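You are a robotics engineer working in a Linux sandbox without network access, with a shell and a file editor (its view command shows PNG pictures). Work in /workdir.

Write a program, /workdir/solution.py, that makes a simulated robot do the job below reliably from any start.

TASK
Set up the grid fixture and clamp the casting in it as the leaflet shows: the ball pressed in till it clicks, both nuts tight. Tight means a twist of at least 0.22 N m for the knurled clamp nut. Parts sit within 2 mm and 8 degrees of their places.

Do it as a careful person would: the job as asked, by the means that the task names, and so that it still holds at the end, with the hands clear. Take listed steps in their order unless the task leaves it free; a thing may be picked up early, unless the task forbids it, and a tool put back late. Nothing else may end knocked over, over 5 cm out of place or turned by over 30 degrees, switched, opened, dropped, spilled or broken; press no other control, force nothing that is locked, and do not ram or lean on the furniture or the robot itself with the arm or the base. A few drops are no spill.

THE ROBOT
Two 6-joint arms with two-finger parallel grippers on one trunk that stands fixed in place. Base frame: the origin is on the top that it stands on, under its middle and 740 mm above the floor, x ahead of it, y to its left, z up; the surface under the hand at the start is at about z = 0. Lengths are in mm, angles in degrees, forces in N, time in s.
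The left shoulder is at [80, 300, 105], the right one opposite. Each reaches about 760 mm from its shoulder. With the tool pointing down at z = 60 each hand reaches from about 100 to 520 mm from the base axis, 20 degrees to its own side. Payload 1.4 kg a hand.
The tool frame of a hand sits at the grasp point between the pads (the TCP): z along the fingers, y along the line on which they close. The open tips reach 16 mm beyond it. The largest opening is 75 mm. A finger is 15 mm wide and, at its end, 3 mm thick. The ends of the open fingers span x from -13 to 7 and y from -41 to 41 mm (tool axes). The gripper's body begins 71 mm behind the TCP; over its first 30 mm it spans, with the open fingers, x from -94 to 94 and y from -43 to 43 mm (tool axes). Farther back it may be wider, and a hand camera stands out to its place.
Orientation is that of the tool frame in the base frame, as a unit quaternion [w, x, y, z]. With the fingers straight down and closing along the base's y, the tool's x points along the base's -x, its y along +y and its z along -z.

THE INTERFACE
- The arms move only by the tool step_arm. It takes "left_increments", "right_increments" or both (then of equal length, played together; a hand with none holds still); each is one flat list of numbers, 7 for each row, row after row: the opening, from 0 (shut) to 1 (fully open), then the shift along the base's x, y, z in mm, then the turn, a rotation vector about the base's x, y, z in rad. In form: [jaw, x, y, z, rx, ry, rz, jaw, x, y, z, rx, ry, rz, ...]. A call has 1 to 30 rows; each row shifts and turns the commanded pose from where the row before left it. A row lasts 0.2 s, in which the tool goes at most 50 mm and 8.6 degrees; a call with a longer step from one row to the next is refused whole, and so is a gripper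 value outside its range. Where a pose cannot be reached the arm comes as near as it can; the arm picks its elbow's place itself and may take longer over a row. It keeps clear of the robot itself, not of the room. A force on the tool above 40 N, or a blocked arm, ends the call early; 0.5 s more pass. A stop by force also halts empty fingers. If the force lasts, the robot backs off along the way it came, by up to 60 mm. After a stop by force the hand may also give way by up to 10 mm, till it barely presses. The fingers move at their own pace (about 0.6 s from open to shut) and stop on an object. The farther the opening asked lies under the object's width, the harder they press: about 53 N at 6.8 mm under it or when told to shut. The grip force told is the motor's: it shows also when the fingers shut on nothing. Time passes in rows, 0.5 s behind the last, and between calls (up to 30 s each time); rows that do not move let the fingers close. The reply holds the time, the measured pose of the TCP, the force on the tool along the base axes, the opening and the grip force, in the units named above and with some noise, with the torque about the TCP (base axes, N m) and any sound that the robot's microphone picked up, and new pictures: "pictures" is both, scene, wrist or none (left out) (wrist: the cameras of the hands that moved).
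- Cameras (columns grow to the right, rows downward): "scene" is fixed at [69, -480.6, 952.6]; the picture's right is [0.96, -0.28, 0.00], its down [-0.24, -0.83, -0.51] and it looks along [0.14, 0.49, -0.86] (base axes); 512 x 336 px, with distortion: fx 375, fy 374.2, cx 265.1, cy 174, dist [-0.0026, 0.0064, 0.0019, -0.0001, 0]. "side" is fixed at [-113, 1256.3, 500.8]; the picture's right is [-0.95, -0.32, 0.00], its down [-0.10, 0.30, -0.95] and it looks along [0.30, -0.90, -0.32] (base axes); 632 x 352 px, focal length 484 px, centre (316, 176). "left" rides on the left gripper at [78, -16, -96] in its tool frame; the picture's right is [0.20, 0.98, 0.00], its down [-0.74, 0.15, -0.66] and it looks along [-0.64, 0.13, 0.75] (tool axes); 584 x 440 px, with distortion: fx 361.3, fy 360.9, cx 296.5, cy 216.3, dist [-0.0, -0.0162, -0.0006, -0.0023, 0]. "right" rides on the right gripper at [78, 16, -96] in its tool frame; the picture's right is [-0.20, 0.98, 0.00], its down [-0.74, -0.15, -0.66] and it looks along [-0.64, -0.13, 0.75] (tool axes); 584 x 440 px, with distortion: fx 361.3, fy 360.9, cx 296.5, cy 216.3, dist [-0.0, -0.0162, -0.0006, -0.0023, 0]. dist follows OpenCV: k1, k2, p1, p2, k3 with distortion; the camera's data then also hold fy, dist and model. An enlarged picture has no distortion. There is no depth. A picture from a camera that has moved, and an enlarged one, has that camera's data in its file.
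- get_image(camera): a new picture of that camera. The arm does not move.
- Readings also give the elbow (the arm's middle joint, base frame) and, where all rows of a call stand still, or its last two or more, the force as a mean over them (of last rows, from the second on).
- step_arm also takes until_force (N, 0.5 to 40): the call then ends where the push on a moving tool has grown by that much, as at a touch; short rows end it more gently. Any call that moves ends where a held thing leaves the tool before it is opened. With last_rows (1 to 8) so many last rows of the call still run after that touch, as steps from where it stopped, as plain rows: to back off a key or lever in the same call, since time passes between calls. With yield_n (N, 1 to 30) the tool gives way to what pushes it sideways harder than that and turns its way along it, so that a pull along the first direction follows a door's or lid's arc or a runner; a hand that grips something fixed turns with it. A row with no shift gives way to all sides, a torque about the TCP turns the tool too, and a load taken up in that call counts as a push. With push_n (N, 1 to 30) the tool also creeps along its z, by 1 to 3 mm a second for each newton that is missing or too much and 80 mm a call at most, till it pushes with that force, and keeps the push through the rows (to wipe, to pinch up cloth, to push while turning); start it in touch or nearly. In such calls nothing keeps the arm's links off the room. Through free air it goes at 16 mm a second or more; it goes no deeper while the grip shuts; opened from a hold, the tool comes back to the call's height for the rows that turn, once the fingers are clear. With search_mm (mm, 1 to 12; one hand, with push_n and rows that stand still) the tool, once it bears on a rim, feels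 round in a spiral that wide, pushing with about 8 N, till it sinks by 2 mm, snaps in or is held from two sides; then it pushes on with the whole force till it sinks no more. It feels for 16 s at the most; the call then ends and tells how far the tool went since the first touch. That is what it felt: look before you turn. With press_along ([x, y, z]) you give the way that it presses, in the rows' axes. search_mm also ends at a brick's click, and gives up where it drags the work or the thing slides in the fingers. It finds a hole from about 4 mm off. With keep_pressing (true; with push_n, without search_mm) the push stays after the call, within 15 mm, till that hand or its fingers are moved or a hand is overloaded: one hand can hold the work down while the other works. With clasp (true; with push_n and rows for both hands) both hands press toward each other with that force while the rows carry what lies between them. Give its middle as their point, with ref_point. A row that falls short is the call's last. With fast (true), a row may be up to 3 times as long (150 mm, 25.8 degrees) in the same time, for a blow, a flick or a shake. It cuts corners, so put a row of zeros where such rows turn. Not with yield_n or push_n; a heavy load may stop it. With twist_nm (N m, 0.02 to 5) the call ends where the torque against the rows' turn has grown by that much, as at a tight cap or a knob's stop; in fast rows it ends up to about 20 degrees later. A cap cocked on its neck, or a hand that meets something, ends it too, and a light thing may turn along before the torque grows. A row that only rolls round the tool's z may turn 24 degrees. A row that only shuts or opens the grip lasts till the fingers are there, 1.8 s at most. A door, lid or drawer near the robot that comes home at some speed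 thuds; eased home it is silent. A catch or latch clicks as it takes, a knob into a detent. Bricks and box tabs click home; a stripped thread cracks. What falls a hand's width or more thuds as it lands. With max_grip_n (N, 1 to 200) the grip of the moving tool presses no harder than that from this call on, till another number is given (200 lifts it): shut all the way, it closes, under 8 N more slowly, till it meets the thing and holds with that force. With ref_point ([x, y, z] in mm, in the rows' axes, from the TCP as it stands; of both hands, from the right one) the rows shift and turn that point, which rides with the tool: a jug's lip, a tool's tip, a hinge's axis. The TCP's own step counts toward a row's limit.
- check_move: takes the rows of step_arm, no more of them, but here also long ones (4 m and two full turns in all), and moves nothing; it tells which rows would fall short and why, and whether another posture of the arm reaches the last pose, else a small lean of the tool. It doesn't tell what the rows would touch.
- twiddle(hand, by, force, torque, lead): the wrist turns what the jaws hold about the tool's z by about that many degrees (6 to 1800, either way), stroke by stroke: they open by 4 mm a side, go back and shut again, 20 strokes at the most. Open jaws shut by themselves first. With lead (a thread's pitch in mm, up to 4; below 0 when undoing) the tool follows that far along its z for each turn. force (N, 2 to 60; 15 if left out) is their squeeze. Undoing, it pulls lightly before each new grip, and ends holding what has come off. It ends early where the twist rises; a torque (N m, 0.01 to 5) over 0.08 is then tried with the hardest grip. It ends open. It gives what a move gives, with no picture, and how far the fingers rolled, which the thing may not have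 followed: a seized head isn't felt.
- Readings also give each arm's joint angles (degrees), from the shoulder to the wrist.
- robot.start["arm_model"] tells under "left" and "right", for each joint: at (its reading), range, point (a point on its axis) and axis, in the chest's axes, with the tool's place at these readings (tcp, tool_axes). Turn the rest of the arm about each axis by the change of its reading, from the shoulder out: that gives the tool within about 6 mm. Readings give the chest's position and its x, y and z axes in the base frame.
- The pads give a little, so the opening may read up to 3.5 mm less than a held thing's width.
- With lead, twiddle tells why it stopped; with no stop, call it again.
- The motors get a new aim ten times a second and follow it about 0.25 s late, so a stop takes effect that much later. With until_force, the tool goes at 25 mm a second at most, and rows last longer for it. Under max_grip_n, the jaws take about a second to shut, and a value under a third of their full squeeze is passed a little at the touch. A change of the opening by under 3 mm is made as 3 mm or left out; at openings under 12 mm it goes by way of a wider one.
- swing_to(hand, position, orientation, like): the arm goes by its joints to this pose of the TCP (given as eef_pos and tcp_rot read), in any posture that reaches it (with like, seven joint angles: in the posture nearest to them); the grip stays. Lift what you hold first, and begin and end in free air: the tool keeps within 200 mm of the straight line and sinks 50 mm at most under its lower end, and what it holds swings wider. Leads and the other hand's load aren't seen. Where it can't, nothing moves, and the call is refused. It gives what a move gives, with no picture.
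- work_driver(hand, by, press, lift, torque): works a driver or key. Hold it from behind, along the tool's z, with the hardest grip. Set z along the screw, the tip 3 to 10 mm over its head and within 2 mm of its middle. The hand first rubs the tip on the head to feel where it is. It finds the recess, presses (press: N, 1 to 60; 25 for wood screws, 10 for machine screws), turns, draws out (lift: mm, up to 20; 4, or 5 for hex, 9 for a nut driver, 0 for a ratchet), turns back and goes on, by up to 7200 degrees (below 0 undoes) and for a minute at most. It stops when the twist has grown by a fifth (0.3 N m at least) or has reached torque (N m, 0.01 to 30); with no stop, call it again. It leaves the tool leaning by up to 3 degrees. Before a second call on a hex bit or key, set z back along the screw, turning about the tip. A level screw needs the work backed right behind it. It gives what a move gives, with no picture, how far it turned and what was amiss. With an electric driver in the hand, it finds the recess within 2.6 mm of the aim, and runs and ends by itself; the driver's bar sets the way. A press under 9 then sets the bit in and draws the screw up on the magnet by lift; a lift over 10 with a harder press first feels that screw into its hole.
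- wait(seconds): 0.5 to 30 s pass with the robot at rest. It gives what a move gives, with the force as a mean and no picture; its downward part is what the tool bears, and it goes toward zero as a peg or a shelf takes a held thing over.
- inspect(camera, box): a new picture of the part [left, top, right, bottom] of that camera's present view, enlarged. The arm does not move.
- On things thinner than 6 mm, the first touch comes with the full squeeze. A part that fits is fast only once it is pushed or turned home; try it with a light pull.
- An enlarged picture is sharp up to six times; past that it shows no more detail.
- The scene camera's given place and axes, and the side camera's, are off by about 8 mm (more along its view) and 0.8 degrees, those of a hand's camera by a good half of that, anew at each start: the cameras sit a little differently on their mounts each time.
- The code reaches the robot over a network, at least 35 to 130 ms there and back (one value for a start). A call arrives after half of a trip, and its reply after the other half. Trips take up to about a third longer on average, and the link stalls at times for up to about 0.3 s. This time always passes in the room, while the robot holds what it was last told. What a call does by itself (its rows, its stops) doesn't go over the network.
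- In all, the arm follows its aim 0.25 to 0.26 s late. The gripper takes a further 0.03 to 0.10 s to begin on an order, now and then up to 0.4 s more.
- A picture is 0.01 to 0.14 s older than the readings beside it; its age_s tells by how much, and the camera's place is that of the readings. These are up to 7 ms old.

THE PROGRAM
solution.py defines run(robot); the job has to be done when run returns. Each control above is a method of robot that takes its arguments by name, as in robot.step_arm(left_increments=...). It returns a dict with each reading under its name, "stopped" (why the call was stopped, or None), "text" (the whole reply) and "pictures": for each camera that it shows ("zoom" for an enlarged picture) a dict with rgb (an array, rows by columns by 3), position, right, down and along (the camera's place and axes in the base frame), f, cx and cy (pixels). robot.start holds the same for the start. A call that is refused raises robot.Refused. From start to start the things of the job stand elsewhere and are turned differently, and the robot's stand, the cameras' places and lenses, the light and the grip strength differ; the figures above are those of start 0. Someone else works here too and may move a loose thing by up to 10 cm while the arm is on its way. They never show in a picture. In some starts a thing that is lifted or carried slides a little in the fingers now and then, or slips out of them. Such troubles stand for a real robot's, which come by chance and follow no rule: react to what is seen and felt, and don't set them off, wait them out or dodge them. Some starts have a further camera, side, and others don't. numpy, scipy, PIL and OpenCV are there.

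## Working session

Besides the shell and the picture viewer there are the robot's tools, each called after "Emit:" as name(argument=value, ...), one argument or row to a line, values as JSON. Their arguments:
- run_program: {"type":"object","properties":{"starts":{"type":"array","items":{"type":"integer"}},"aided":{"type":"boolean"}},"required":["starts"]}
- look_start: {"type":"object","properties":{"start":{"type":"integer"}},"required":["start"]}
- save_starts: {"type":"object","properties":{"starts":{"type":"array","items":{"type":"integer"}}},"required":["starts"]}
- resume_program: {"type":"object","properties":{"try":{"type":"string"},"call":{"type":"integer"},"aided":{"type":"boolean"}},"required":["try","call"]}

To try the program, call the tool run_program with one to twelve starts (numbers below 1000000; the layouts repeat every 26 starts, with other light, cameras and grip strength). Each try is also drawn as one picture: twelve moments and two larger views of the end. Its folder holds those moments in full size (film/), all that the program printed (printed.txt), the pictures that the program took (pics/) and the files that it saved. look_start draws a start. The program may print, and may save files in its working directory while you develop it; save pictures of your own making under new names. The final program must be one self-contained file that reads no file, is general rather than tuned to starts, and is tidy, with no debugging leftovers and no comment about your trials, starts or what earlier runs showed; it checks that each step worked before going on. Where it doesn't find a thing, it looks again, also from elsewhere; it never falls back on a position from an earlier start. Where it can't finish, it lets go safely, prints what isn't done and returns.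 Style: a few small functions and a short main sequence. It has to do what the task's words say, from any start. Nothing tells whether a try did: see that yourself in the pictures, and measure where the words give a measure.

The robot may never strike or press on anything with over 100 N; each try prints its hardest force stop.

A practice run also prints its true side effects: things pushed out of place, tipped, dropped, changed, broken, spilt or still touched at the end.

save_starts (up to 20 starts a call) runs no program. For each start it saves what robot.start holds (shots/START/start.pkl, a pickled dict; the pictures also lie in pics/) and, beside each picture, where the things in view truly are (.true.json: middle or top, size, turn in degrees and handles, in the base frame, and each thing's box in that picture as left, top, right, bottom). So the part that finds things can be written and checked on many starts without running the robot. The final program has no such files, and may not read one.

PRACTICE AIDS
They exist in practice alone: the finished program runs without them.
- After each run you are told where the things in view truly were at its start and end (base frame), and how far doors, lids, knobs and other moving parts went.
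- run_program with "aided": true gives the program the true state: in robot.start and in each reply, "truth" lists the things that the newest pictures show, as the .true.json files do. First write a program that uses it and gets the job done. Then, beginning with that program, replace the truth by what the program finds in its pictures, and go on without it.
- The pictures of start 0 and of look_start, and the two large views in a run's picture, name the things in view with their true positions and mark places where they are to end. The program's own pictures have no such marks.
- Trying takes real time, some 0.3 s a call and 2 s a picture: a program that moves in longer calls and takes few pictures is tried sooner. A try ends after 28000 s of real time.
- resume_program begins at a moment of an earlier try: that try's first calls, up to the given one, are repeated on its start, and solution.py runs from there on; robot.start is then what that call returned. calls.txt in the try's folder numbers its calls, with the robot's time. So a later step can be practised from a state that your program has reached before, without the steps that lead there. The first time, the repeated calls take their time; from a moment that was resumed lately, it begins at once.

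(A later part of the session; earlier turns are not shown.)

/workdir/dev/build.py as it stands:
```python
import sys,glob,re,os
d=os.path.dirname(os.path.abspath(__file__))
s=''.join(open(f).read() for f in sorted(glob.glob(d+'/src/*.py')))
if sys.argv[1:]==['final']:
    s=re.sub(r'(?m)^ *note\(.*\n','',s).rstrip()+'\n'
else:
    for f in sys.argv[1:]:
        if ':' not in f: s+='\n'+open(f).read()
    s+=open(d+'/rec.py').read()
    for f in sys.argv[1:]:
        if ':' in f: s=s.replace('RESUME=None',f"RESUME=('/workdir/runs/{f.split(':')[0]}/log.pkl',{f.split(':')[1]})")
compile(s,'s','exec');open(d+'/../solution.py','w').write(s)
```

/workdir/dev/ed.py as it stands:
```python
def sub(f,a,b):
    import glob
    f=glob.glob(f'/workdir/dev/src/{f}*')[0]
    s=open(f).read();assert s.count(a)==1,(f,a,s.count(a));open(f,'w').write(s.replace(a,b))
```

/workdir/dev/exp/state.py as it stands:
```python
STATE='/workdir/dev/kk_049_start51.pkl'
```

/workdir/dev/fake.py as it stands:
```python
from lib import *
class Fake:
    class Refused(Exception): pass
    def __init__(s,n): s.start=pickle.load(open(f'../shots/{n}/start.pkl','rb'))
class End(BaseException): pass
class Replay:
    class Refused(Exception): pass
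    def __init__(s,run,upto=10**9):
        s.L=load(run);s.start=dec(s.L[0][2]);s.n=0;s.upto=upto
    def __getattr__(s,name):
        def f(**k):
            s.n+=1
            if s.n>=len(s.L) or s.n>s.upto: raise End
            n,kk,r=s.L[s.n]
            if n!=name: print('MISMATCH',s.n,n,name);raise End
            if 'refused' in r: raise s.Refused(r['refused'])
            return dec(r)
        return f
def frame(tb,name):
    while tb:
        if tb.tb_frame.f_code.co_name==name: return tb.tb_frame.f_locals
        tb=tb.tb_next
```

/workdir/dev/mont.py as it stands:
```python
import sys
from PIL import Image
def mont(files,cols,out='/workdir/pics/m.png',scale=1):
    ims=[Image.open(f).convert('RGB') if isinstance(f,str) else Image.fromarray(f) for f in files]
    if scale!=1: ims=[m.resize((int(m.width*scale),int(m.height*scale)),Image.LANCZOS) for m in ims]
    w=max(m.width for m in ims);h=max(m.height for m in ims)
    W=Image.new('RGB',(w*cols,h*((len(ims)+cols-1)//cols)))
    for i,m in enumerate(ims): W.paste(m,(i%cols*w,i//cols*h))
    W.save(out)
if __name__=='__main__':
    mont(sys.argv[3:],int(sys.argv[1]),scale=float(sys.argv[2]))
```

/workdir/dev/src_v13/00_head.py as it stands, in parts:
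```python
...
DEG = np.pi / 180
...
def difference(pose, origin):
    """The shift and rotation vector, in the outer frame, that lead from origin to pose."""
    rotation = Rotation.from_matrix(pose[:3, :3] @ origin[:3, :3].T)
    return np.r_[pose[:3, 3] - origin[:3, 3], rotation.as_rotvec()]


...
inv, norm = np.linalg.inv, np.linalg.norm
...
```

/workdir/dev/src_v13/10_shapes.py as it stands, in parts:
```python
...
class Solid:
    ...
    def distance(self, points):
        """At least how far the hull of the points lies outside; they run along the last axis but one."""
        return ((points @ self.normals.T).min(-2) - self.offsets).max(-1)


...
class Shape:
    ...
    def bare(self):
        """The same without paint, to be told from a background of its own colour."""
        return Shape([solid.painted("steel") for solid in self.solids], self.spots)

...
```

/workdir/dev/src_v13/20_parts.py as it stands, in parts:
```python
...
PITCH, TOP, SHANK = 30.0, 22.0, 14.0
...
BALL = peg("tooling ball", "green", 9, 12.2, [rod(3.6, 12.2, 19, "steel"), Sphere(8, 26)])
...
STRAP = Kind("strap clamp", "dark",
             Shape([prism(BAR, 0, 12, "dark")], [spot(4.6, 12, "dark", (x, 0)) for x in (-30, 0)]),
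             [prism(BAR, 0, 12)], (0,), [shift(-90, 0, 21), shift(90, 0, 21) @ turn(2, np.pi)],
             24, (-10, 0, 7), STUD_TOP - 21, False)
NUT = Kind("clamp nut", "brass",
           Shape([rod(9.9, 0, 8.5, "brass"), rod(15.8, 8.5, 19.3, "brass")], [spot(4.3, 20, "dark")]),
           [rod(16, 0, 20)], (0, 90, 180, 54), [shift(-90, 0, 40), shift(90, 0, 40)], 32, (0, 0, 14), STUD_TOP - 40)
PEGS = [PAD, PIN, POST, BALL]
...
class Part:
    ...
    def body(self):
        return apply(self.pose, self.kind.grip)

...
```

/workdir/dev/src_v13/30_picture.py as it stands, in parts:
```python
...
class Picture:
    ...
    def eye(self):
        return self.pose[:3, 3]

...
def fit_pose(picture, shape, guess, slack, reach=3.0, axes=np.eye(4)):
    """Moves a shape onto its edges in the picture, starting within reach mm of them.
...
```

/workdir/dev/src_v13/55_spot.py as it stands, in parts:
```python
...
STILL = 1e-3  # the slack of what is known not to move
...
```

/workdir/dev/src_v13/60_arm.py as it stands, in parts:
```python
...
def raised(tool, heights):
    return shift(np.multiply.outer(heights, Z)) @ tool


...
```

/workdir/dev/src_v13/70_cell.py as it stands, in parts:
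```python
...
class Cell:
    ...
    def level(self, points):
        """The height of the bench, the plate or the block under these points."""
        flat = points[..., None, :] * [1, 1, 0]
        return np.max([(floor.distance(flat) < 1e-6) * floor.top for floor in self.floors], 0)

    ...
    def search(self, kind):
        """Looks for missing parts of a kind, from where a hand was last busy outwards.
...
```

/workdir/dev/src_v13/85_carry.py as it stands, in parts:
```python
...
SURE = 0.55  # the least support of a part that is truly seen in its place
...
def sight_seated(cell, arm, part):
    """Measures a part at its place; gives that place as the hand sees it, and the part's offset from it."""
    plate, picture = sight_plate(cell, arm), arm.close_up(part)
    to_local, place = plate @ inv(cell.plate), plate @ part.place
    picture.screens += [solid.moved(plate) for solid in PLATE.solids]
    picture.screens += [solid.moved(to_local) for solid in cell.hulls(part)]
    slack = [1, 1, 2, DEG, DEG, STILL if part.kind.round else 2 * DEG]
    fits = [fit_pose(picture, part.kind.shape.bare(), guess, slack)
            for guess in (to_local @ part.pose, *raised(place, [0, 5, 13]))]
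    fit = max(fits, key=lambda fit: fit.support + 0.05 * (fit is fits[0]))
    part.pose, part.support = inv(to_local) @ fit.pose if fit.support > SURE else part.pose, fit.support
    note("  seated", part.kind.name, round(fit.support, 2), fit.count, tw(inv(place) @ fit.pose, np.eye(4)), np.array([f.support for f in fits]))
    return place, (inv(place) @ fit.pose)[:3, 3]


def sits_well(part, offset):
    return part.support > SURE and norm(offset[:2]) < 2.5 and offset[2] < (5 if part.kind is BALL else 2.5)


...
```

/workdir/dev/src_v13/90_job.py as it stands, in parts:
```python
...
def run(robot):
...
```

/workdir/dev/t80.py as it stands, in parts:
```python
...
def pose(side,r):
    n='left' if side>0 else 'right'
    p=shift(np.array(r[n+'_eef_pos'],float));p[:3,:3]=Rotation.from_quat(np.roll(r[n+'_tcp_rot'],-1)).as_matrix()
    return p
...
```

View /workdir/pics/m.png

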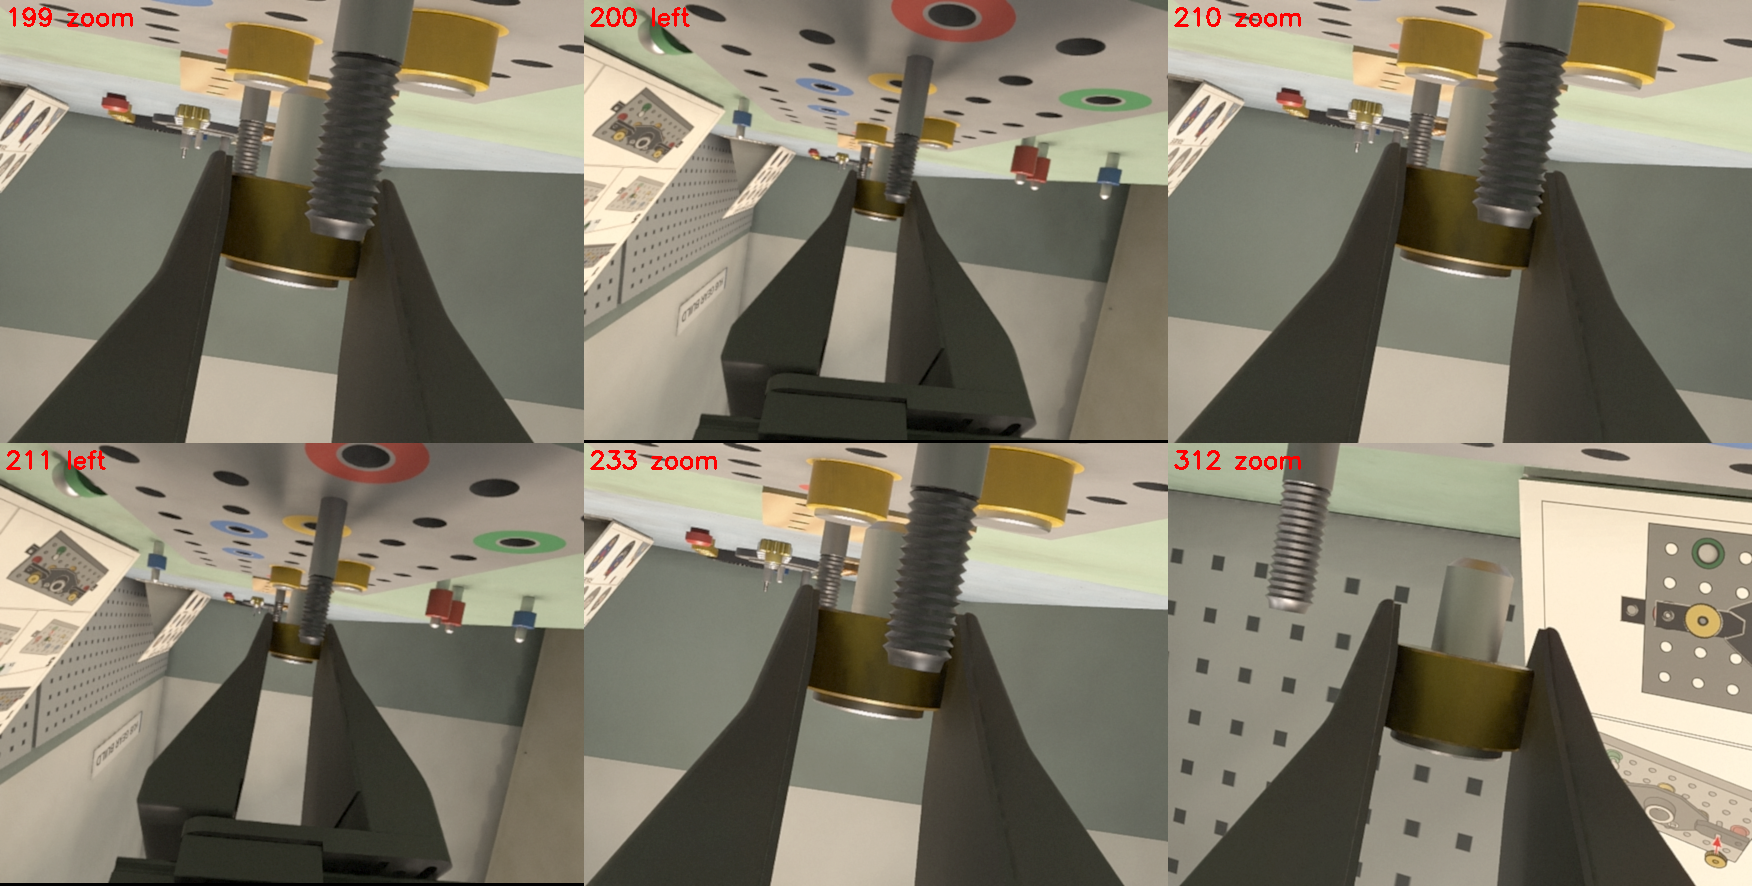

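```bash
cd /workdir/dev && cat grab3.py; cat mkstate.py; cat exp/r7.py; cat rec.py
```

```text
"""Replays a run and pickles the cell at the first choose_leg from a call on: SRC=.. grab3.py RUN call"""
from fake import *
import lib
name,a=sys.argv[1],int(sys.argv[2])
lib.note=lambda *a:None
R=Replay(name);O=lib.choose_leg
def cl(c,kind,whim):
    if R.n>=a:
        pickle.dump(dict(values=c.calibration.values,floors=c.floors,furniture=c.furniture,start=R.start,kind=KINDS.index(kind),aims=[x.aim for x in c.arms],
          parts=[(KINDS.index(p.kind),p.pose,p.support,[i for i,x in enumerate(p.kind.places) if x is p.place],p.done) for p in c.parts]),open(f'k_{name}.pkl','wb'))
        print('saved at',R.n);raise End
    return O(c,kind,whim)
lib.choose_leg=cl
try: lib.run(R)
except End: pass
from lib import *
name=sys.argv[1]
d=pickle.load(open(f'k_{name}.pkl','rb'))
for k in ('floors','furniture'): d[k]=[(*s.rings,s.paint) for s in d[k]]
pickle.dump(d,open(f'kk_{name}.pkl','wb'))
open('exp/state.py','w').write(f"STATE='/workdir/dev/kk_{name}.pkl'\n")
import pickle as _p2, os as _os
class _Fresh:
    pass
def run(robot):
    d=_p2.load(open(STATE,'rb'))
    r=robot.wait(seconds=0.5)
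    robot.start=d['start']
    cell=Cell(robot);c=cell.calibration
    c.values=d['values'];c.priors=c.values.copy();c.sizes=c.sizes*0.1;c.plate_known=True;c.pin_plate()
    cell.floors,cell.furniture=[[Solid(*x) for x in d[k]] for k in ('floors','furniture')]
    cell.floors[0]=TABLE
    cell.parts=[Part(KINDS[k],p,s,KINDS[k].places[i[0]] if i else None,dn) for k,p,s,i,dn in d['parts']]
    for a,q in zip(cell.arms,d['aims']): a.aim=q;a.reading={**a.reading,**r}
    cell.busy_at=cell.plate[:3,3]
    try:
        print(cell.arms[0].opening);cell.arms[0].opening=52
        for kind in KINDS[d['kind']:]:
            fit_all(cell,kind)
        print('done')
    except Trouble as t: print('stopped',t)

# ---- development recorder
import pickle as _pk, time as _tm, traceback as _tb
np.set_printoptions(precision=2,suppress=True,linewidth=200)
RESUME=None
def _dec(r): return {**r,'pictures':{c:{**p,'rgb':cv2.imdecode(p['rgb'],1)} for c,p in r.get('pictures',{}).items()}}
class Rec:
    def __init__(s,robot):
        s._r=robot;s.old=[]
        if RESUME:
            f=open(RESUME[0],'rb');s.old=[_pk.load(f) for _ in range(RESUME[1]+1)];robot.start=_dec(s.old[0][2])
        s.Refused=robot.Refused;s.start=robot.start;s.f=open('log.pkl','wb');s.n=0;s.txt=open('notes.txt','w');s.put('start',{},robot.start)
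    def put(s,name,k,r):
        r=dict(r);r['pictures']={c:{**p,'rgb':cv2.imencode('.png',p['rgb'],[cv2.IMWRITE_PNG_COMPRESSION,1])[1]} for c,p in (r.get('pictures') or {}).items()}
        _pk.dump((name,k,r),s.f);s.f.flush();s.last=r
    def __getattr__(s,name):
        def f(**k):
            s.n+=1
            try:
                if s.n<len(s.old):
                    assert s.old[s.n][0]==name,(s.n,name,s.old[s.n][0])
                    if 'refused' in s.old[s.n][2]: raise s.Refused(s.old[s.n][2]['refused'])
                    r=_dec(s.old[s.n][2])
                else: r=getattr(s._r,name)(**k)
            except s.Refused as e:
                s.put(name,k,{'refused':str(e)});note('REFUSED',name,e);raise
            s.put(name,k,r)
            x=[l for l in r['text'].split('\n') if not l.startswith(('left_','right_','time','chest','left joints','right joints'))]
            if name not in('inspect','get_image') and (x or r.get('stopped')): note('  >',name,r.get('stopped'),x)
            return r
        return f
REC=None
def note(*a):
    if REC is None: print(*a);return
    print(f"[{REC.n} {REC.last.get('time_s',0):.0f}]",*a,file=REC.txt,flush=True)
def tw(a,b): return difference(a,b)*[1,1,1,1/DEG,1/DEG,1/DEG]
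_run=run
def run(robot):
    global REC
    REC=Rec(robot);t=_tm.time();c=_tm.process_time()
    try: _run(REC)
    except Exception: note(_tb.format_exc());print(_tb.format_exc()[-600:])
    print('calls',REC.n,'real',round(_tm.time()-t),'cpu',round(_tm.process_time()-c))
```

```bash
cd /workdir/dev && export OMP_NUM_THREADS=1 OPENBLAS_NUM_THREADS=1 && cat > t90.py <<'E'
"""wide fit for seated parts that are poorly borne out"""
from fake import *
import lib
name,end=sys.argv[1],int(sys.argv[2])
lib.note=lambda *a:None
R=Replay(name);O=lib.sight_seated;F=lib.fit_pose
def ss(cell,arm,part):
    rec=[]
    def fp(*a,**k): rec.append(a);return F(*a,**k)
    lib.fit_pose=fp
    out=O(cell,arm,part);lib.fit_pose=F
    if part.support<0.7:
        pic,shape=rec[-1][:2];place=out[0]
        print(R.n,part.kind.name,round(part.support,2),out[1].round(1))
        for sh,nm in((shape,'bare'),(part.kind.shape,'paint')):
          for h in(0,5):
            for reach in (5,8):
                f=F(pic,sh,raised(place,h),[4,4,4,0.2,0.2,STILL],reach)
                print('   ',nm,h,reach,round(f.support,2),(difference(inv(place)@f.pose,np.eye(4))*[1,1,1,57,57,57]).round(1))
    if R.n>=end: raise End
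    return out
lib.sight_seated=ss
try: lib.run(R)
except End: pass
E
time SRC=src_v13 python3 t90.py 052_start98 507
```

```text
344 tooling ball 0.61 [-1.  -0.5  1.2]
    bare 0 5 0.65 [-2.6 -1.5  1.7  0.  -0.3  0. ]
    bare 0 8 0.66 [-2.6 -1.5  1.7  0.  -0.3  0. ]
    bare 5 5 0.69 [ 1.6  0.7  0.6 -0.8  1.4  0. ]
    bare 5 8 0.63 [-2.7 -1.5  1.7  0.1 -0.3  0. ]
    paint 0 5 0.5 [-1.8 -0.8  1.4  0.5 -0.4 -0. ]
    paint 0 8 0.49 [-1.8 -0.8  1.4  0.5 -0.3 -0. ]
    paint 5 5 0.5 [-0.  -0.   1.  -0.7  1.4  0. ]
    paint 5 8 0.34 [-5.6 -2.8  2.2  3.1 -7.   0. ]
352 tooling ball 0.65 [-0.  -0.2  1.7]
    bare 0 5 0.62 [-0.4 -0.6  0.9 -1.4  1.2  0. ]
    bare 0 8 0.62 [-0.4 -0.6  0.9 -1.4  1.1  0. ]
    bare 5 5 0.64 [ 0.  -0.2  1.5  0.2 -0.4 -0. ]
    bare 5 8 0.42 [ 3.2  2.2  1.4  5.  -7.   0. ]
    paint 0 5 0.3 [-0.5 -0.6  1.3 -0.9  1.1  0. ]
    paint 0 8 0.3 [ -2.2  -4.9   1.1 -11.1   5.6  -0.1]
    paint 5 5 0.3 [-0.6 -0.7  1.5 -0.9  1.1  0. ]
    paint 5 8 0.28 [-4.4 -3.8  1.5 -8.4 10.   0. ]
492 clamp nut 0.54 [0.5 2.2 4.3]
    bare 0 5 0.35 [ 2.2  5.6  3.7 16.1 -7.5 -0.1]
    bare 0 8 0.92 [ 0.2  2.   1.8 -5.8  3.8  0. ]
    bare 5 5 0.92 [ 0.2  2.   1.8 -5.8  3.8  0. ]
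    bare 5 8 0.93 [ 0.2  2.   1.8 -5.8  3.8  0. ]
    paint 0 5 0.49 [  3.3   7.8   3.1  21.5 -10.3  -0. ]
    paint 0 8 0.9 [ 0.3  2.   1.6 -6.   3.8  0. ]
    paint 5 5 0.9 [ 0.3  2.   1.7 -6.   3.8  0. ]
    paint 5 8 0.89 [ 0.3  2.   1.7 -6.   3.8  0. ]
501 clamp nut 0.16 [-0.   0.9  1. ]
    bare 0 5 0.86 [ 0.6  2.6  1.4 -5.7  3.2 -0. ]
    bare 0 8 0.86 [ 0.6  2.6  1.4 -5.7  3.2 -0. ]
    bare 5 5 0.85 [ 0.4  2.6  1.6 -5.7  3.2 -0. ]
    bare 5 8 0.85 [ 0.4  2.6  1.6 -5.7  3.2 -0. ]
    paint 0 5 0.77 [ 0.7  2.6  1.4 -5.6  3.3 -0. ]
    paint 0 8 0.77 [ 0.6  2.6  1.4 -5.6  3.3 -0. ]
    paint 5 5 0.77 [ 0.5  2.6  1.5 -5.6  3.3 -0. ]
    paint 5 8 0.77 [ 0.6  2.6  1.5 -5.6  3.3 -0. ]
507 clamp nut 0.15 [0.1 0.9 0.9]
    bare 0 5 0.88 [ 0.7  2.6  1.4 -5.7  3.2 -0. ]
    bare 0 8 0.88 [ 0.7  2.6  1.4 -5.7  3.2 -0. ]
    bare 5 5 0.87 [ 0.5  2.6  1.6 -5.7  3.2 -0. ]
    bare 5 8 0.87 [ 0.5  2.6  1.6 -5.7  3.2 -0. ]
    paint 0 5 0.79 [ 0.7  2.6  1.3 -5.7  3.3 -0. ]
    paint 0 8 0.79 [ 0.7  2.6  1.3 -5.7  3.3 -0. ]
    paint 5 5 0.79 [ 0.6  2.6  1.4 -5.7  3.3 -0. ]
    paint 5 8 0.79 [ 0.6  2.6  1.4 -5.7  3.3 -0. ]
real	2m10.393s
user	2m10.410s
sys	0m0.248s
```

```bash
cd /workdir/dev && python3 - <<'E'
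from ed import sub
sub('85','''    fits = [fit_pose(picture, part.kind.shape.bare(), guess, slack)
            for guess in (to_local @ part.pose, *raised(place, [0, 5, 13]))]
    fit = max(fits, key=lambda fit: fit.support + 0.05 * (fit is fits[0]))
''','''    fits = [fit_pose(picture, shape, guess, slack) for guess in (to_local @ part.pose, *raised(place, [0, 5, 13]))]
    fit = max(fits, key=lambda fit: fit.support + 0.05 * (fit is fits[0]))
    if fit.support < SURE and part.kind.round:
        perched = fit_pose(picture, shape, raised(place, 5), [4, 4, 4, 0.2, 0.2, STILL], 8)
        fit = perched if perched.support > 0.7 else fit
''')
sub('85','''    slack = [1, 1, 2, DEG, DEG, STILL if part.kind.round else 2 * DEG]
''','''    shape, slack = part.kind.shape.bare(), [1, 1, 2, DEG, DEG, STILL if part.kind.round else 2 * DEG]
''')
sub('85','''    return part.support > SURE and norm(offset[:2]) < 2.5 and offset[2] < (5 if part.kind is BALL else 2.5)
''','''    level = part.pose[2, 2] > np.cos(5 * DEG)
    return part.support > SURE and level and norm(offset[:2]) < 2.5 and offset[2] < (5 if part.kind is BALL else 2.5)
''')
E
grep -h "seated" ../runs/0{39,40,49,52}_start*/notes.txt | python3 -c "
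import sys,re,numpy as np,collections
d=collections.defaultdict(list)
for l in sys.stdin:
    m=re.search(r'seated ([a-z ]+) ([\d.]+) \d+ \[([^]]*)\]',l)
    if m and float(m[2])>.55:
        v=np.array(m[3].split(),float);d[m[1]].append(np.hypot(v[3],v[4]))
for k,v in d.items(): print(k,len(v),np.round(np.sort(v)[-6:],1))
"
python3 build.py 052_start98:491
```

```text
rest pad 143 [0.9 0.9 0.9 1.2 1.3 1.3]
locating pin 94 [0.7 0.7 0.8 0.8 0.8 0.8]
heel post 94 [1.6 1.6 1.6 1.6 1.6 1.7]
tooling ball 92 [1.4 1.4 1.4 1.5 1.5 1.6]
casting 46 [0.8 0.8 0.8 0.8 0.8 0.9]
strap clamp 90 [1.2 1.2 1.3 1.3 1.6 1.6]
clamp nut 1402 [0.9 0.9 1.  1.  1.  1. ]
```

Emit:
resume_program(
  try="052_start98",
  call=491,
)

```text
start 98: the program ran to its end; ended at 1979 s after 321 calls; force stops 0; side effects: none; picture: runs/053_start98/film.png
truly, at the start (base frame, mm): yellow rest pad middle [158.0, 21.0, 14.0], turned 54.0 degrees; yellow rest pad middle [469.0, -294.0, 14.0], turned -123.0 degrees; yellow rest pad middle [217.0, 106.0, 14.0], turned 41.0 degrees; blue locating pin middle [285.0, 188.0, 21.0], turned 49.0 degrees; blue locating pin middle [115.0, -204.0, 21.0], turned 101.0 degrees; red heel post middle [245.0, -26.0, 22.0], turned -45.0 degrees; red heel post middle [548.0, 46.0, 22.0], turned 68.0 degrees; bearing cover casting middle [418.0, -612.0, 13.0], turned -67.0 degrees; black strap clamp middle [177.0, -307.0, 6.0], turned -126.0 degrees; black strap clamp middle [167.0, -467.0, 6.0], turned -102.0 degrees; green tooling ball middle [448.0, -132.0, 9.0], turned -59.0 degrees; knurled clamp nut middle [389.0, -418.0, 10.0], turned -18.0 degrees; knurled clamp nut middle [235.0, -544.0, 10.0], turned -116.0 degrees; fixture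 leaflet middle [646.0, -301.0, 133.0], turned -99.0 degrees; locator block middle [330.0, 60.0, 9.0], turned -90.0 degrees
truly, at the end (base frame, mm): yellow rest pad middle [350.0, -295.0, 22.0], turned 44.0 degrees; yellow rest pad middle [320.0, -235.0, 22.0], turned -114.0 degrees; yellow rest pad middle [350.0, -175.0, 22.0], turned -112.0 degrees; blue locating pin middle [380.0, -265.0, 29.0], turned -11.0 degrees; blue locating pin middle [380.0, -205.0, 29.0], turned 60.0 degrees; red heel post middle [350.0, -115.0, 30.0], turned -76.0 degrees; red heel post middle [350.0, -355.0, 30.0], turned 92.0 degrees; bearing cover casting middle [350.0, -235.0, 49.0], turned -91.0 degrees; black strap clamp middle [350.0, -141.0, 49.0], turned -90.0 degrees; black strap clamp middle [350.0, -329.0, 49.0], turned 90.0 degrees; green tooling ball middle [290.0, -325.0, 32.0], turned 168.0 degrees; knurled clamp nut middle [350.0, -145.0, 65.0], turned -106.0 degrees; knurled clamp nut middle [350.0, -325.0, 65.0], turned -123.0 degrees; washer board middle [275.0, 767.0, 8.0], turned -90.0 degrees
The fixture is set up and the casting is clamped.
calls 812 real 646 cpu 157
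```

```bash
cd /workdir/dev && grep -v check_move ../runs/053_start98/notes.txt | awk -F'[][ ]' '$2>=488 && $2<=560' | grep -v "sweep\|firm" | cut -c1-170 | head -40; grep -c TROUBLE ../runs/053_start98/notes.txt
```

```text
[488 1181]   home [ 1.45  0.17  2.22 -0.05 -0.6  -0.05] [-0.5 -0.1  0.2]
[491 0]   plate 1.0 309 [ 0.21 -0.58  0.66 -0.05 -0.08 -0.07]
[492 0]   seated clamp nut 0.92 257 [ 0.19  1.15  0.99 -6.08  3.75  0.  ] [0.15 0.15 0.52 0.41]
[497 0]   plate 1.0 315 [-0.13 -0.3  -0.65 -0.1  -0.07 -0.13]
[498 0]   seated clamp nut 0.95 269 [-0.02  2.15  2.89 -5.91  3.52 -0.  ] [0.95 0.29 0.6  0.48]
[503 0]   plate 1.0 313 [-0.1  -0.58 -0.49 -0.   -0.04 -0.18]
[504 0]   seated clamp nut 0.95 270 [-0.01  2.1   2.99 -5.78  3.47  0.  ] [0.95 0.29 0.74 0.47]
[504 0] TROUBLE the clamp nut did not sit in its place
[504 0] leg clamp nut 18.0 right from [ 389.84 -425.67   14.03] 1 tilt 0 to [ 355.89 -151.1    62.  ] 1 tilt 0 span 32
[509 0] loose clamp nut 0.79 0.84 [-0.04  0.23  1.1   0.   -0.   -0.  ]
[510 1244]   at grip 50 [ 0.56 -1.31  1.59 -0.32 -0.2  -0.05] [-0.3 -0.1  0.6]
[517 0]   held 0.86 172 [ 0.35 -0.62 -0.43  0.66  0.23 -0.3 ]
[518 0]   plate 1.0 303 [ 0.1   0.21  0.19  0.18 -0.13 -0.03]
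[521 1270]   over [-1.15 -0.13 -0.82 -0.1  -0.05 -0.15]
[522 1276]   down [ 0.11 -0.2   0.96  0.03  0.1  -0.02] [-1.  -0.7  1.4]
[523 1279]   home [0.16 0.05 0.92 0.   0.21 0.1 ] [-0.9 -0.9 -0.7]
[526 0]   plate 1.0 320 [ 0.29 -0.02  0.5   0.16 -0.25 -0.15]
[527 0]   seated clamp nut 0.84 223 [-0.21 -0.12  0.7  -0.09  0.21  0.  ] [0.84 0.84 0.85 0.17]
[527 0] stroke right 40 0.0
[531 0]   plate 1.0 297 [ 0.09  0.1   0.17  0.04 -0.03 -0.13]
[532 0]   seated clamp nut 0.89 244 [0.44 0.23 1.3  0.04 0.39 0.  ] [0.89 0.9  0.88 0.29]
[540 0]   plate 1.0 305 [ 0.15  0.6   0.23  0.1  -0.1   0.01]
[541 0]   seated clamp nut 0.87 241 [0.26 0.24 0.23 0.3  0.2  0.  ] [0.87 0.88 0.87 0.25]
[548 0]   plate 0.99 305 [0.14 1.14 0.09 0.13 0.04 0.13]
[549 0]   seated clamp nut 0.88 240 [ 0.29  0.34 -0.41  0.54  0.18  0.  ] [0.88 0.89 0.88 0.22]
[556 0]   plate 1.0 302 [-0.04  0.54  0.1   0.11  0.02 -0.05]
[557 0]   seated clamp nut 0.91 253 [ 0.18  0.29 -1.22  0.38  0.31  0.  ] [0.91 0.91 0.27 0.25]
1
```

```bash
cd /workdir/dev && grep -v check_move ../runs/053_start98/notes.txt | awk -F'[][ ]' '$2>=640 && $2<=700' | grep -v "sweep\|firm" | cut -c1-170 | head -30; sed -n '/def pin_plate/,/def /p;/def plate(/,/def /p' src/50_plate.py src/40_kin.py; grep -n "floors\[1\]" src*/80_plan.py | cut -c1-190
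```

```text
[642 0]   plate 1.0 301 [0.04 0.73 0.26 0.09 0.05 0.01]
[643 0]   seated clamp nut 0.91 250 [ 0.08  0.26 -6.65  0.38  0.43 -0.  ] [0.91 0.26 0.24 0.17]
[655 0]   plate 0.99 306 [-0.09  0.82  0.34  0.1  -0.02  0.07]
[656 0]   seated clamp nut 0.87 238 [ 0.27  0.29 -6.69  0.41  0.43 -0.  ] [0.87 0.24 0.23 0.16]
[662 0]   plate 1.0 297 [ 0.05  0.08  0.28  0.16 -0.01 -0.11]
[663 0]   seated clamp nut 0.85 229 [ 0.22  0.3  -6.72  0.34  0.41 -0.  ] [0.85 0.22 0.2  0.16]
[664 1613] leg clamp nut 19.0 right from [ 356.3  -331.97   78.89] 1 tilt 4 to [ 352.81 -331.08   62.  ] 1 tilt 10 span 32
[669 0] loose clamp nut 0 0.95 [-0.21 -0.95 -0.68  0.01  0.01 -0.  ]
[670 1629]   at grip 50 [-0.25 -0.53  1.59 -0.1  -0.53  0.01] [0.7 0.8 0. ]
[676 0]   held 0.88 189 [-0.31 -0.32 -0.03 -0.34 -5.76  0.13]
[677 0]   plate 1.0 211 [ 0.17 -0.98  0.28 -0.09 -0.32  0.01]
[678 1643]   over [ 0.3   0.39 -0.    0.17 -0.01 -0.24]
[679 1648]   down [-0.41  0.04  0.49  0.02 -0.18 -0.14] [-1.9  0.7  1.9]
[680 1652]   home [-0.34  0.23  0.51 -0.09 -0.41 -0.12] [ 1.4 -0.2  0.3]
[683 0]   plate 1.0 281 [ 0.13 -0.7   0.43 -0.01 -0.24 -0.04]
[684 0]   seated clamp nut 0.87 235 [-0.35 -0.31  0.97 -0.23 -0.05 -0.  ] [0.87 0.87 0.89 0.17]
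[684 0] stroke right 41 0.0
[688 0]   plate 1.0 333 [ 0.25 -0.27  0.11 -0.15 -0.11 -0.01]
[689 0]   seated clamp nut 0.89 242 [ 0.35 -0.17  0.98 -0.22  0.05 -0.  ] [0.89 0.89 0.88 0.23]
[697 0]   plate 1.0 263 [-0.3   0.24  0.27 -0.04 -0.05  0.08]
[698 0]   seated clamp nut 0.92 257 [ 0.34 -0.1   0.26 -0.06  0.15 -0.  ] [0.92 0.92 0.92 0.21]
    def plate(self, values=None):
        values = self.values if values is None else values
        return shift(values[..., -3:] * [1, 1, 0] + TOP * Z) @ turn(2, values[..., -1])

    def place(self, picture):
    def pin_plate(self):
        """Keeps the plate where it is now reckoned, so that places found so far stay valid."""
        self.priors[-3:], self.sizes[-3:] = self.values[-3:], (0.01, 0.01, 1e-4)

    def misfits(self, values):
src/80_plan.py:135:    loose = [part for part in loose if cell.floors[1].distance(part.body[None] * [1, 1, 0]) < 0] or loose
src_v10/80_plan.py:123:    loose = [part for part in loose if cell.floors[1].distance(part.body[None] * [1, 1, 0]) < 0] or loose
src_v11/80_plan.py:123:    loose = [part for part in loose if cell.floors[1].distance(part.body[None] * [1, 1, 0]) < 0] or loose
src_v12/80_plan.py:126:    loose = [part for part in loose if cell.floors[1].distance(part.body[None] * [1, 1, 0]) < 0] or loose
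src_v13/80_plan.py:135:    loose = [part for part in loose if cell.floors[1].distance(part.body[None] * [1, 1, 0]) < 0] or loose
src_v4/80_plan.py:97:    astray = [part for part in loose if cell.floors[1].distance(part.body[None] * [1, 1, 0]) < 0]
src_v5/80_plan.py:114:    loose = [part for part in loose if cell.floors[1].distance(part.body[None] * [1, 1, 0]) < 0] or loose
src_v6/80_plan.py:114:    loose = [part for part in loose if cell.floors[1].distance(part.body[None] * [1, 1, 0]) < 0] or loose
src_v7/80_plan.py:114:    loose = [part for part in loose if cell.floors[1].distance(part.body[None] * [1, 1, 0]) < 0] or loose
src_v8/80_plan.py:121:    loose = [part for part in loose if cell.floors[1].distance(part.body[None] * [1, 1, 0]) < 0] or loose
src_v9/80_plan.py:121:    loose = [part for part in loose if cell.floors[1].distance(part.body[None] * [1, 1, 0]) < 0] or loose
```

```bash
cd /workdir/dev && python3 - <<'E'
from ed import sub
sub('80','''cell.floors[1].distance(part.body[None] * [1, 1, 0]) < 0] or loose''','''cell.level(part.body) == TOP] or loose''')
sub('85','''    miss = difference(arm.tool, tool)
    home = miss[2] < (6.5 if arm.part.kind in PEGS else 3.5) and norm(miss[:2]) < 5
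    if home and arm.part.kind is STRAP:''','''    kind, miss = arm.part.kind, difference(arm.tool, tool)
    home = miss[2] < (6.5 if kind in PEGS else 1.65 if kind is NUT else 3.5) and norm(miss[:2]) < 5
    if home and kind is STRAP:''')
E
cat src/40_kin.py src/50_plate.py; python3 build.py
```

```text
# ---------------------------------------------------------------- kinematics

LIMITS = DEG * np.array([[-145, -88, 22, -88, -80, -118], [145, 118, 175, 88, 80, 118]])
# An arm's errors: its base (5), joint zeros, joint play, joint sag and camera mount (6 each).
ERROR_SIZES = np.r_[[3] * 3, [1.2 * DEG] * 2, DEG * np.array([2, 1.5, 1.5, 3, 2, 3]),
                    [0.12 * DEG] * 6, [0.4 * DEG] * 6, [4] * 3, [0.5 * DEG] * 3]


def shoulder(side):
    return np.array([60, 300 * side, 105.0])


def links(side, q):
    """The frames of the elbow, the wrist and the tool."""
    elbow = shift(shoulder(side)) @ turn(2, q[..., 0]) @ shift(20, 0, 0)
    elbow = elbow @ turn(1, q[..., 1]) @ shift(0, 0, 264)
    wrist = elbow @ turn(1, q[..., 2]) @ shift(-60, 0, 245) @ turn(1, q[..., 3]) @ shift(0, 0, 74)
    return elbow, wrist, wrist @ turn(0, q[..., 4]) @ turn(2, q[..., 5]) @ shift(44, 0, 166.3)


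def joints_for(side, tool, stretch=0.99):
    """The joint angles that give a tool pose; NaN beyond the arm's length."""
    x, y, z = np.moveaxis((tool @ [-44, 0, -166.3, 1])[..., :3] - shoulder(side), -1, 0)
    yaw = np.arctan2(y, x)
    local = turn(2, -yaw) @ tool
    pitch = np.arctan2(local[..., 0, 2], local[..., 2, 2]) % (2 * np.pi)
    out, up = np.hypot(x, y) - 20 - 74 * np.sin(pitch), z - 74 * np.cos(pitch)
    forearm = np.hypot(60, 245)
    cosine = (out ** 2 + up ** 2 - 264 ** 2 - forearm ** 2) / (2 * 264 * forearm)
    bend = np.arccos(np.where(np.abs(cosine) < stretch, cosine, np.nan))
    lift = np.arctan2(out, up) - np.arctan2(forearm * np.sin(bend), 264 + forearm * cosine)
    bend = bend + np.arctan2(60, 245)
    return np.stack([yaw, lift, bend, pitch - lift - bend, np.arcsin(np.clip(-local[..., 1, 2], -1, 1)),
                     np.arctan2(local[..., 1, 0], local[..., 1, 1])], -1)


def joint_room(q):
    """How far the joints are from their limits and from bringing the wrist over the shoulder."""
    out = 20 + np.sin(np.cumsum(q[..., 1:4], -1) - [0, 0.24, 0]) @ [264, 252, 74]
    room = np.minimum(q - LIMITS[0], LIMITS[1] - q).min(-1)
    return np.nan_to_num(np.minimum(room, (out - 70) / 300), nan=-1.0)


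def nominal_mount(side):
    mount = shift(78.2, -16.3 * side, -96.4)
    mount[:3, :3] = Rotation.from_matrix([[0.2032 * side, -0.7386, -0.6428],
                                          [0.9791, 0.1534 * side, 0.1333 * side],
                                          [0, -0.6565, 0.7544]]).as_matrix()
    return mount


def true_base(side, errors):
    tilt = turn(0, errors[..., 3]) @ turn(1, errors[..., 4])
    return shift(shoulder(side) + errors[..., :3]) @ tilt @ shift(-shoulder(side))


def joint_errors(errors, q, lead=0.0):
    """True less read joint angles; lead tells which way each motor was last driven."""
    slopes = np.sin(np.cumsum(q[..., 1:4], -1) - [0, 0.24, 0])
    none = np.zeros(q.shape[:-1])
    load = np.stack([none, 0.7 * (slopes[..., 0] + slopes[..., 1]), slopes[..., 1], slopes[..., 2],
                     np.sin(q[..., 4]), none], -1)
    return errors[..., 5:11] + errors[..., 11:17] * lead + errors[..., 17:23] * load


def true_tool(side, errors, q, lead=0.0):
    return true_base(side, errors) @ links(side, q + joint_errors(errors, q, lead))[2]


def true_mount(side, errors):
    tilt = turn(0, errors[..., 26]) @ turn(1, errors[..., 27]) @ turn(2, errors[..., 28])
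    return nominal_mount(side) @ shift(errors[..., 23:26]) @ tilt


def small_twists(poses):
    """Shift and rotation vector of poses that lie near the identity."""
    spin = (poses - np.swapaxes(poses, -1, -2))[..., [2, 0, 1], [1, 2, 0]] / 2
    return np.concatenate([poses[..., :3, 3], spin], -1)


def in_camera(picture, fit, noise):
    """A fit as the camera's pose in the thing's frame, with a matrix that whitens its error."""
    back = picture.pose[:3, :3].T
    lever = np.cross(np.eye(3), picture.eye - fit.pose[:3, 3]).T
    rates = np.block([[back, back @ lever], [0 * back, back]])
    spread = rates @ inv(fit.weight + np.diag([1e-3] * 3 + [1] * 3)) @ rates.T
    return inv(fit.pose) @ picture.pose, np.linalg.cholesky(inv(spread + np.diag(noise) ** 2)).T


class Calibration:
    """Both arms' errors and the plate's place, fitted to views of the plate."""

    NOISE = np.array([0.35] * 3 + [0.08 * DEG] * 3)

    def __init__(self):
        self.values, self.plate_known = np.zeros(2 * len(ERROR_SIZES) + 3), False
        self.sizes = np.r_[ERROR_SIZES, ERROR_SIZES, 100, 100, 1]
        self.priors, self.views = self.values.copy(), {1: [], -1: []}

    def errors(self, side, values=None):
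        values = self.values if values is None else values
        return values[..., :len(ERROR_SIZES)] if side > 0 else values[..., len(ERROR_SIZES):-3]

    def plate(self, values=None):
        values = self.values if values is None else values
        return shift(values[..., -3:] * [1, 1, 0] + TOP * Z) @ turn(2, values[..., -1])

    def place(self, picture):
        """Gives a picture its camera's pose, as now reckoned."""
        errors = self.errors(picture.side)
        picture.tool = true_tool(picture.side, errors, *picture.joints)
        picture.pose = picture.tool @ true_mount(picture.side, errors)
        picture.screens = [solid.moved(picture.tool) for solid in fingers(picture.width)]
        return picture

    def add_view(self, picture, fit):
        if not self.plate_known:
            self.values[-3:] = self.priors[-3:] = *fit.pose[:2, 3], heading(fit.pose[:, 0])
            self.plate_known = True
        self.views[picture.side].append((*picture.joints, *in_camera(picture, fit, self.NOISE)))
        self.solve()

    def pin_plate(self):
        """Keeps the plate where it is now reckoned, so that places found so far stay valid."""
        self.priors[-3:], self.sizes[-3:] = self.values[-3:], (0.01, 0.01, 1e-4)

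    def misfits(self, values):
        """Whitened errors, six to an observation, for each row of values."""
        rows, values = [], values[:, None]
        for side in (1, -1):
            if self.views[side]:
                errors = self.errors(side, values)
                q, lead, seen, whiten = map(np.array, zip(*self.views[side]))
                off = inv(self.plate(values) @ seen) @ true_tool(side, errors, q, lead) @ true_mount(side, errors)
                rows.append((whiten @ small_twists(off)[..., None])[..., 0])
        return np.concatenate(rows, 1)

    def solve(self):
        steps = np.diag(self.sizes * 1e-3)
        for _ in range(2):
            misfits = self.misfits(self.values + np.vstack([0 * steps[0], steps]))
            sizes = norm(misfits[0], axis=1, keepdims=True)
            misfits = (misfits / np.hypot(1, sizes / max(5, 2 * np.median(sizes)))).reshape(len(misfits), -1)
            rates = (misfits[1:] - misfits[0]) / 1e-3
            pull = rates @ misfits[0] + (self.values - self.priors) / self.sizes
            self.values = self.values - self.sizes * np.linalg.solve(rates @ rates.T + np.eye(len(rates)), pull)


# ---------------------------------------------------------------- finding the plate

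def dark_holes(picture):
    """The middles of dark ellipses in the picture, and the colour of the ring round each."""
    value = picture.rgb.max(2)
    around = cv2.morphologyEx(value, cv2.MORPH_CLOSE, np.ones((41, 41), np.uint8))
    middles, rings = [], []
    for outline in cv2.findContours(np.uint8(value < 0.62 * around), cv2.RETR_LIST, cv2.CHAIN_APPROX_NONE)[0]:
        if len(outline) < 10 or not picture.holds(outline, 1).all():
            continue
        middle, (short, long), _ = cv2.fitEllipse(outline)
        if short > max(2, 0.3 * long) and abs(cv2.contourArea(outline) / (np.pi / 4 * short * long) - 1) < 0.08:
            colours = picture.sample(middle + 2.1 * (outline - np.array(middle)))
            fits = [paint for paint in RINGS if likeness(colours, paint).mean() > 0.4]
            middles.append(middle)
            rings.append(fits[0] if fits else "")
    return np.array(middles).reshape(-1, 2), np.array(rings, str)


def grow_grid(flat, rings, cells, seed):
    """Spreads a guess of the holes' grid cells out from a seed; gives the matches."""
    paints = np.array([next((p for p in RINGS if tuple(hole) in RINGS[p]), "") for hole in HOLES])
    for radius, limit in ((1.6, 0.3), (2.5, 0.3), (4, 0.25), (9, 0.2), (9, 0.1)):
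        gaps = norm(cells[:, None] - HOLES, axis=2)
        nearest = gaps.argmin(1)
        good = (gaps.min(1) < limit) & (norm(cells - seed, axis=1) < radius) & (paints[nearest] == rings)
        if good.sum() < 4 + radius // 2:
            return np.zeros(len(flat), bool), None
        if radius < 3:
            basis = np.c_[flat, np.ones(len(flat))]
            cells = basis @ np.linalg.lstsq(basis[good], HOLES[nearest[good]], rcond=None)[0]
        elif (mapping := cv2.findHomography(flat[good], np.float64(HOLES[nearest[good]]))[0]) is not None:
            cells = cv2.perspectiveTransform(flat[None], mapping)[0]
    return good, HOLES[nearest]


def spot_plate(picture):
    """The plate's pose from its holes and coloured rings alone, or None."""
    pixels, rings = dark_holes(picture)
    flat = picture.on_level(pixels, TOP)[:, :2]
    places = flat @ [1, 1j]
    best, match = 0, None
    for i in np.flatnonzero(rings != ""):
        steps = [step for step in places - places[i] if 0.7 < abs(step) / PITCH < 1.25]
        for step, seed, quarter in itertools.product(steps[:2], RINGS[rings[i]], (1, 1j, -1, -1j)):
            cells = (places - places[i]) / step * quarter + complex(*seed)
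            good, holes = grow_grid(flat, rings, np.c_[cells.real, cells.imag], seed)
            if good.sum() > max(best, 13) and (rings[good] != "").sum() >= 4:
                best, match = good.sum(), (PITCH * np.c_[holes[good], np.zeros(good.sum())], pixels[good])
    if match is None:
        return None
    _, rotation, position = cv2.solvePnP(*match, picture.lens, None, flags=cv2.SOLVEPNP_IPPE)
    pose = picture.pose @ motion(np.r_[position.ravel(), rotation.ravel()])
    return pose if pose[2, 2] > 0.95 else None
```

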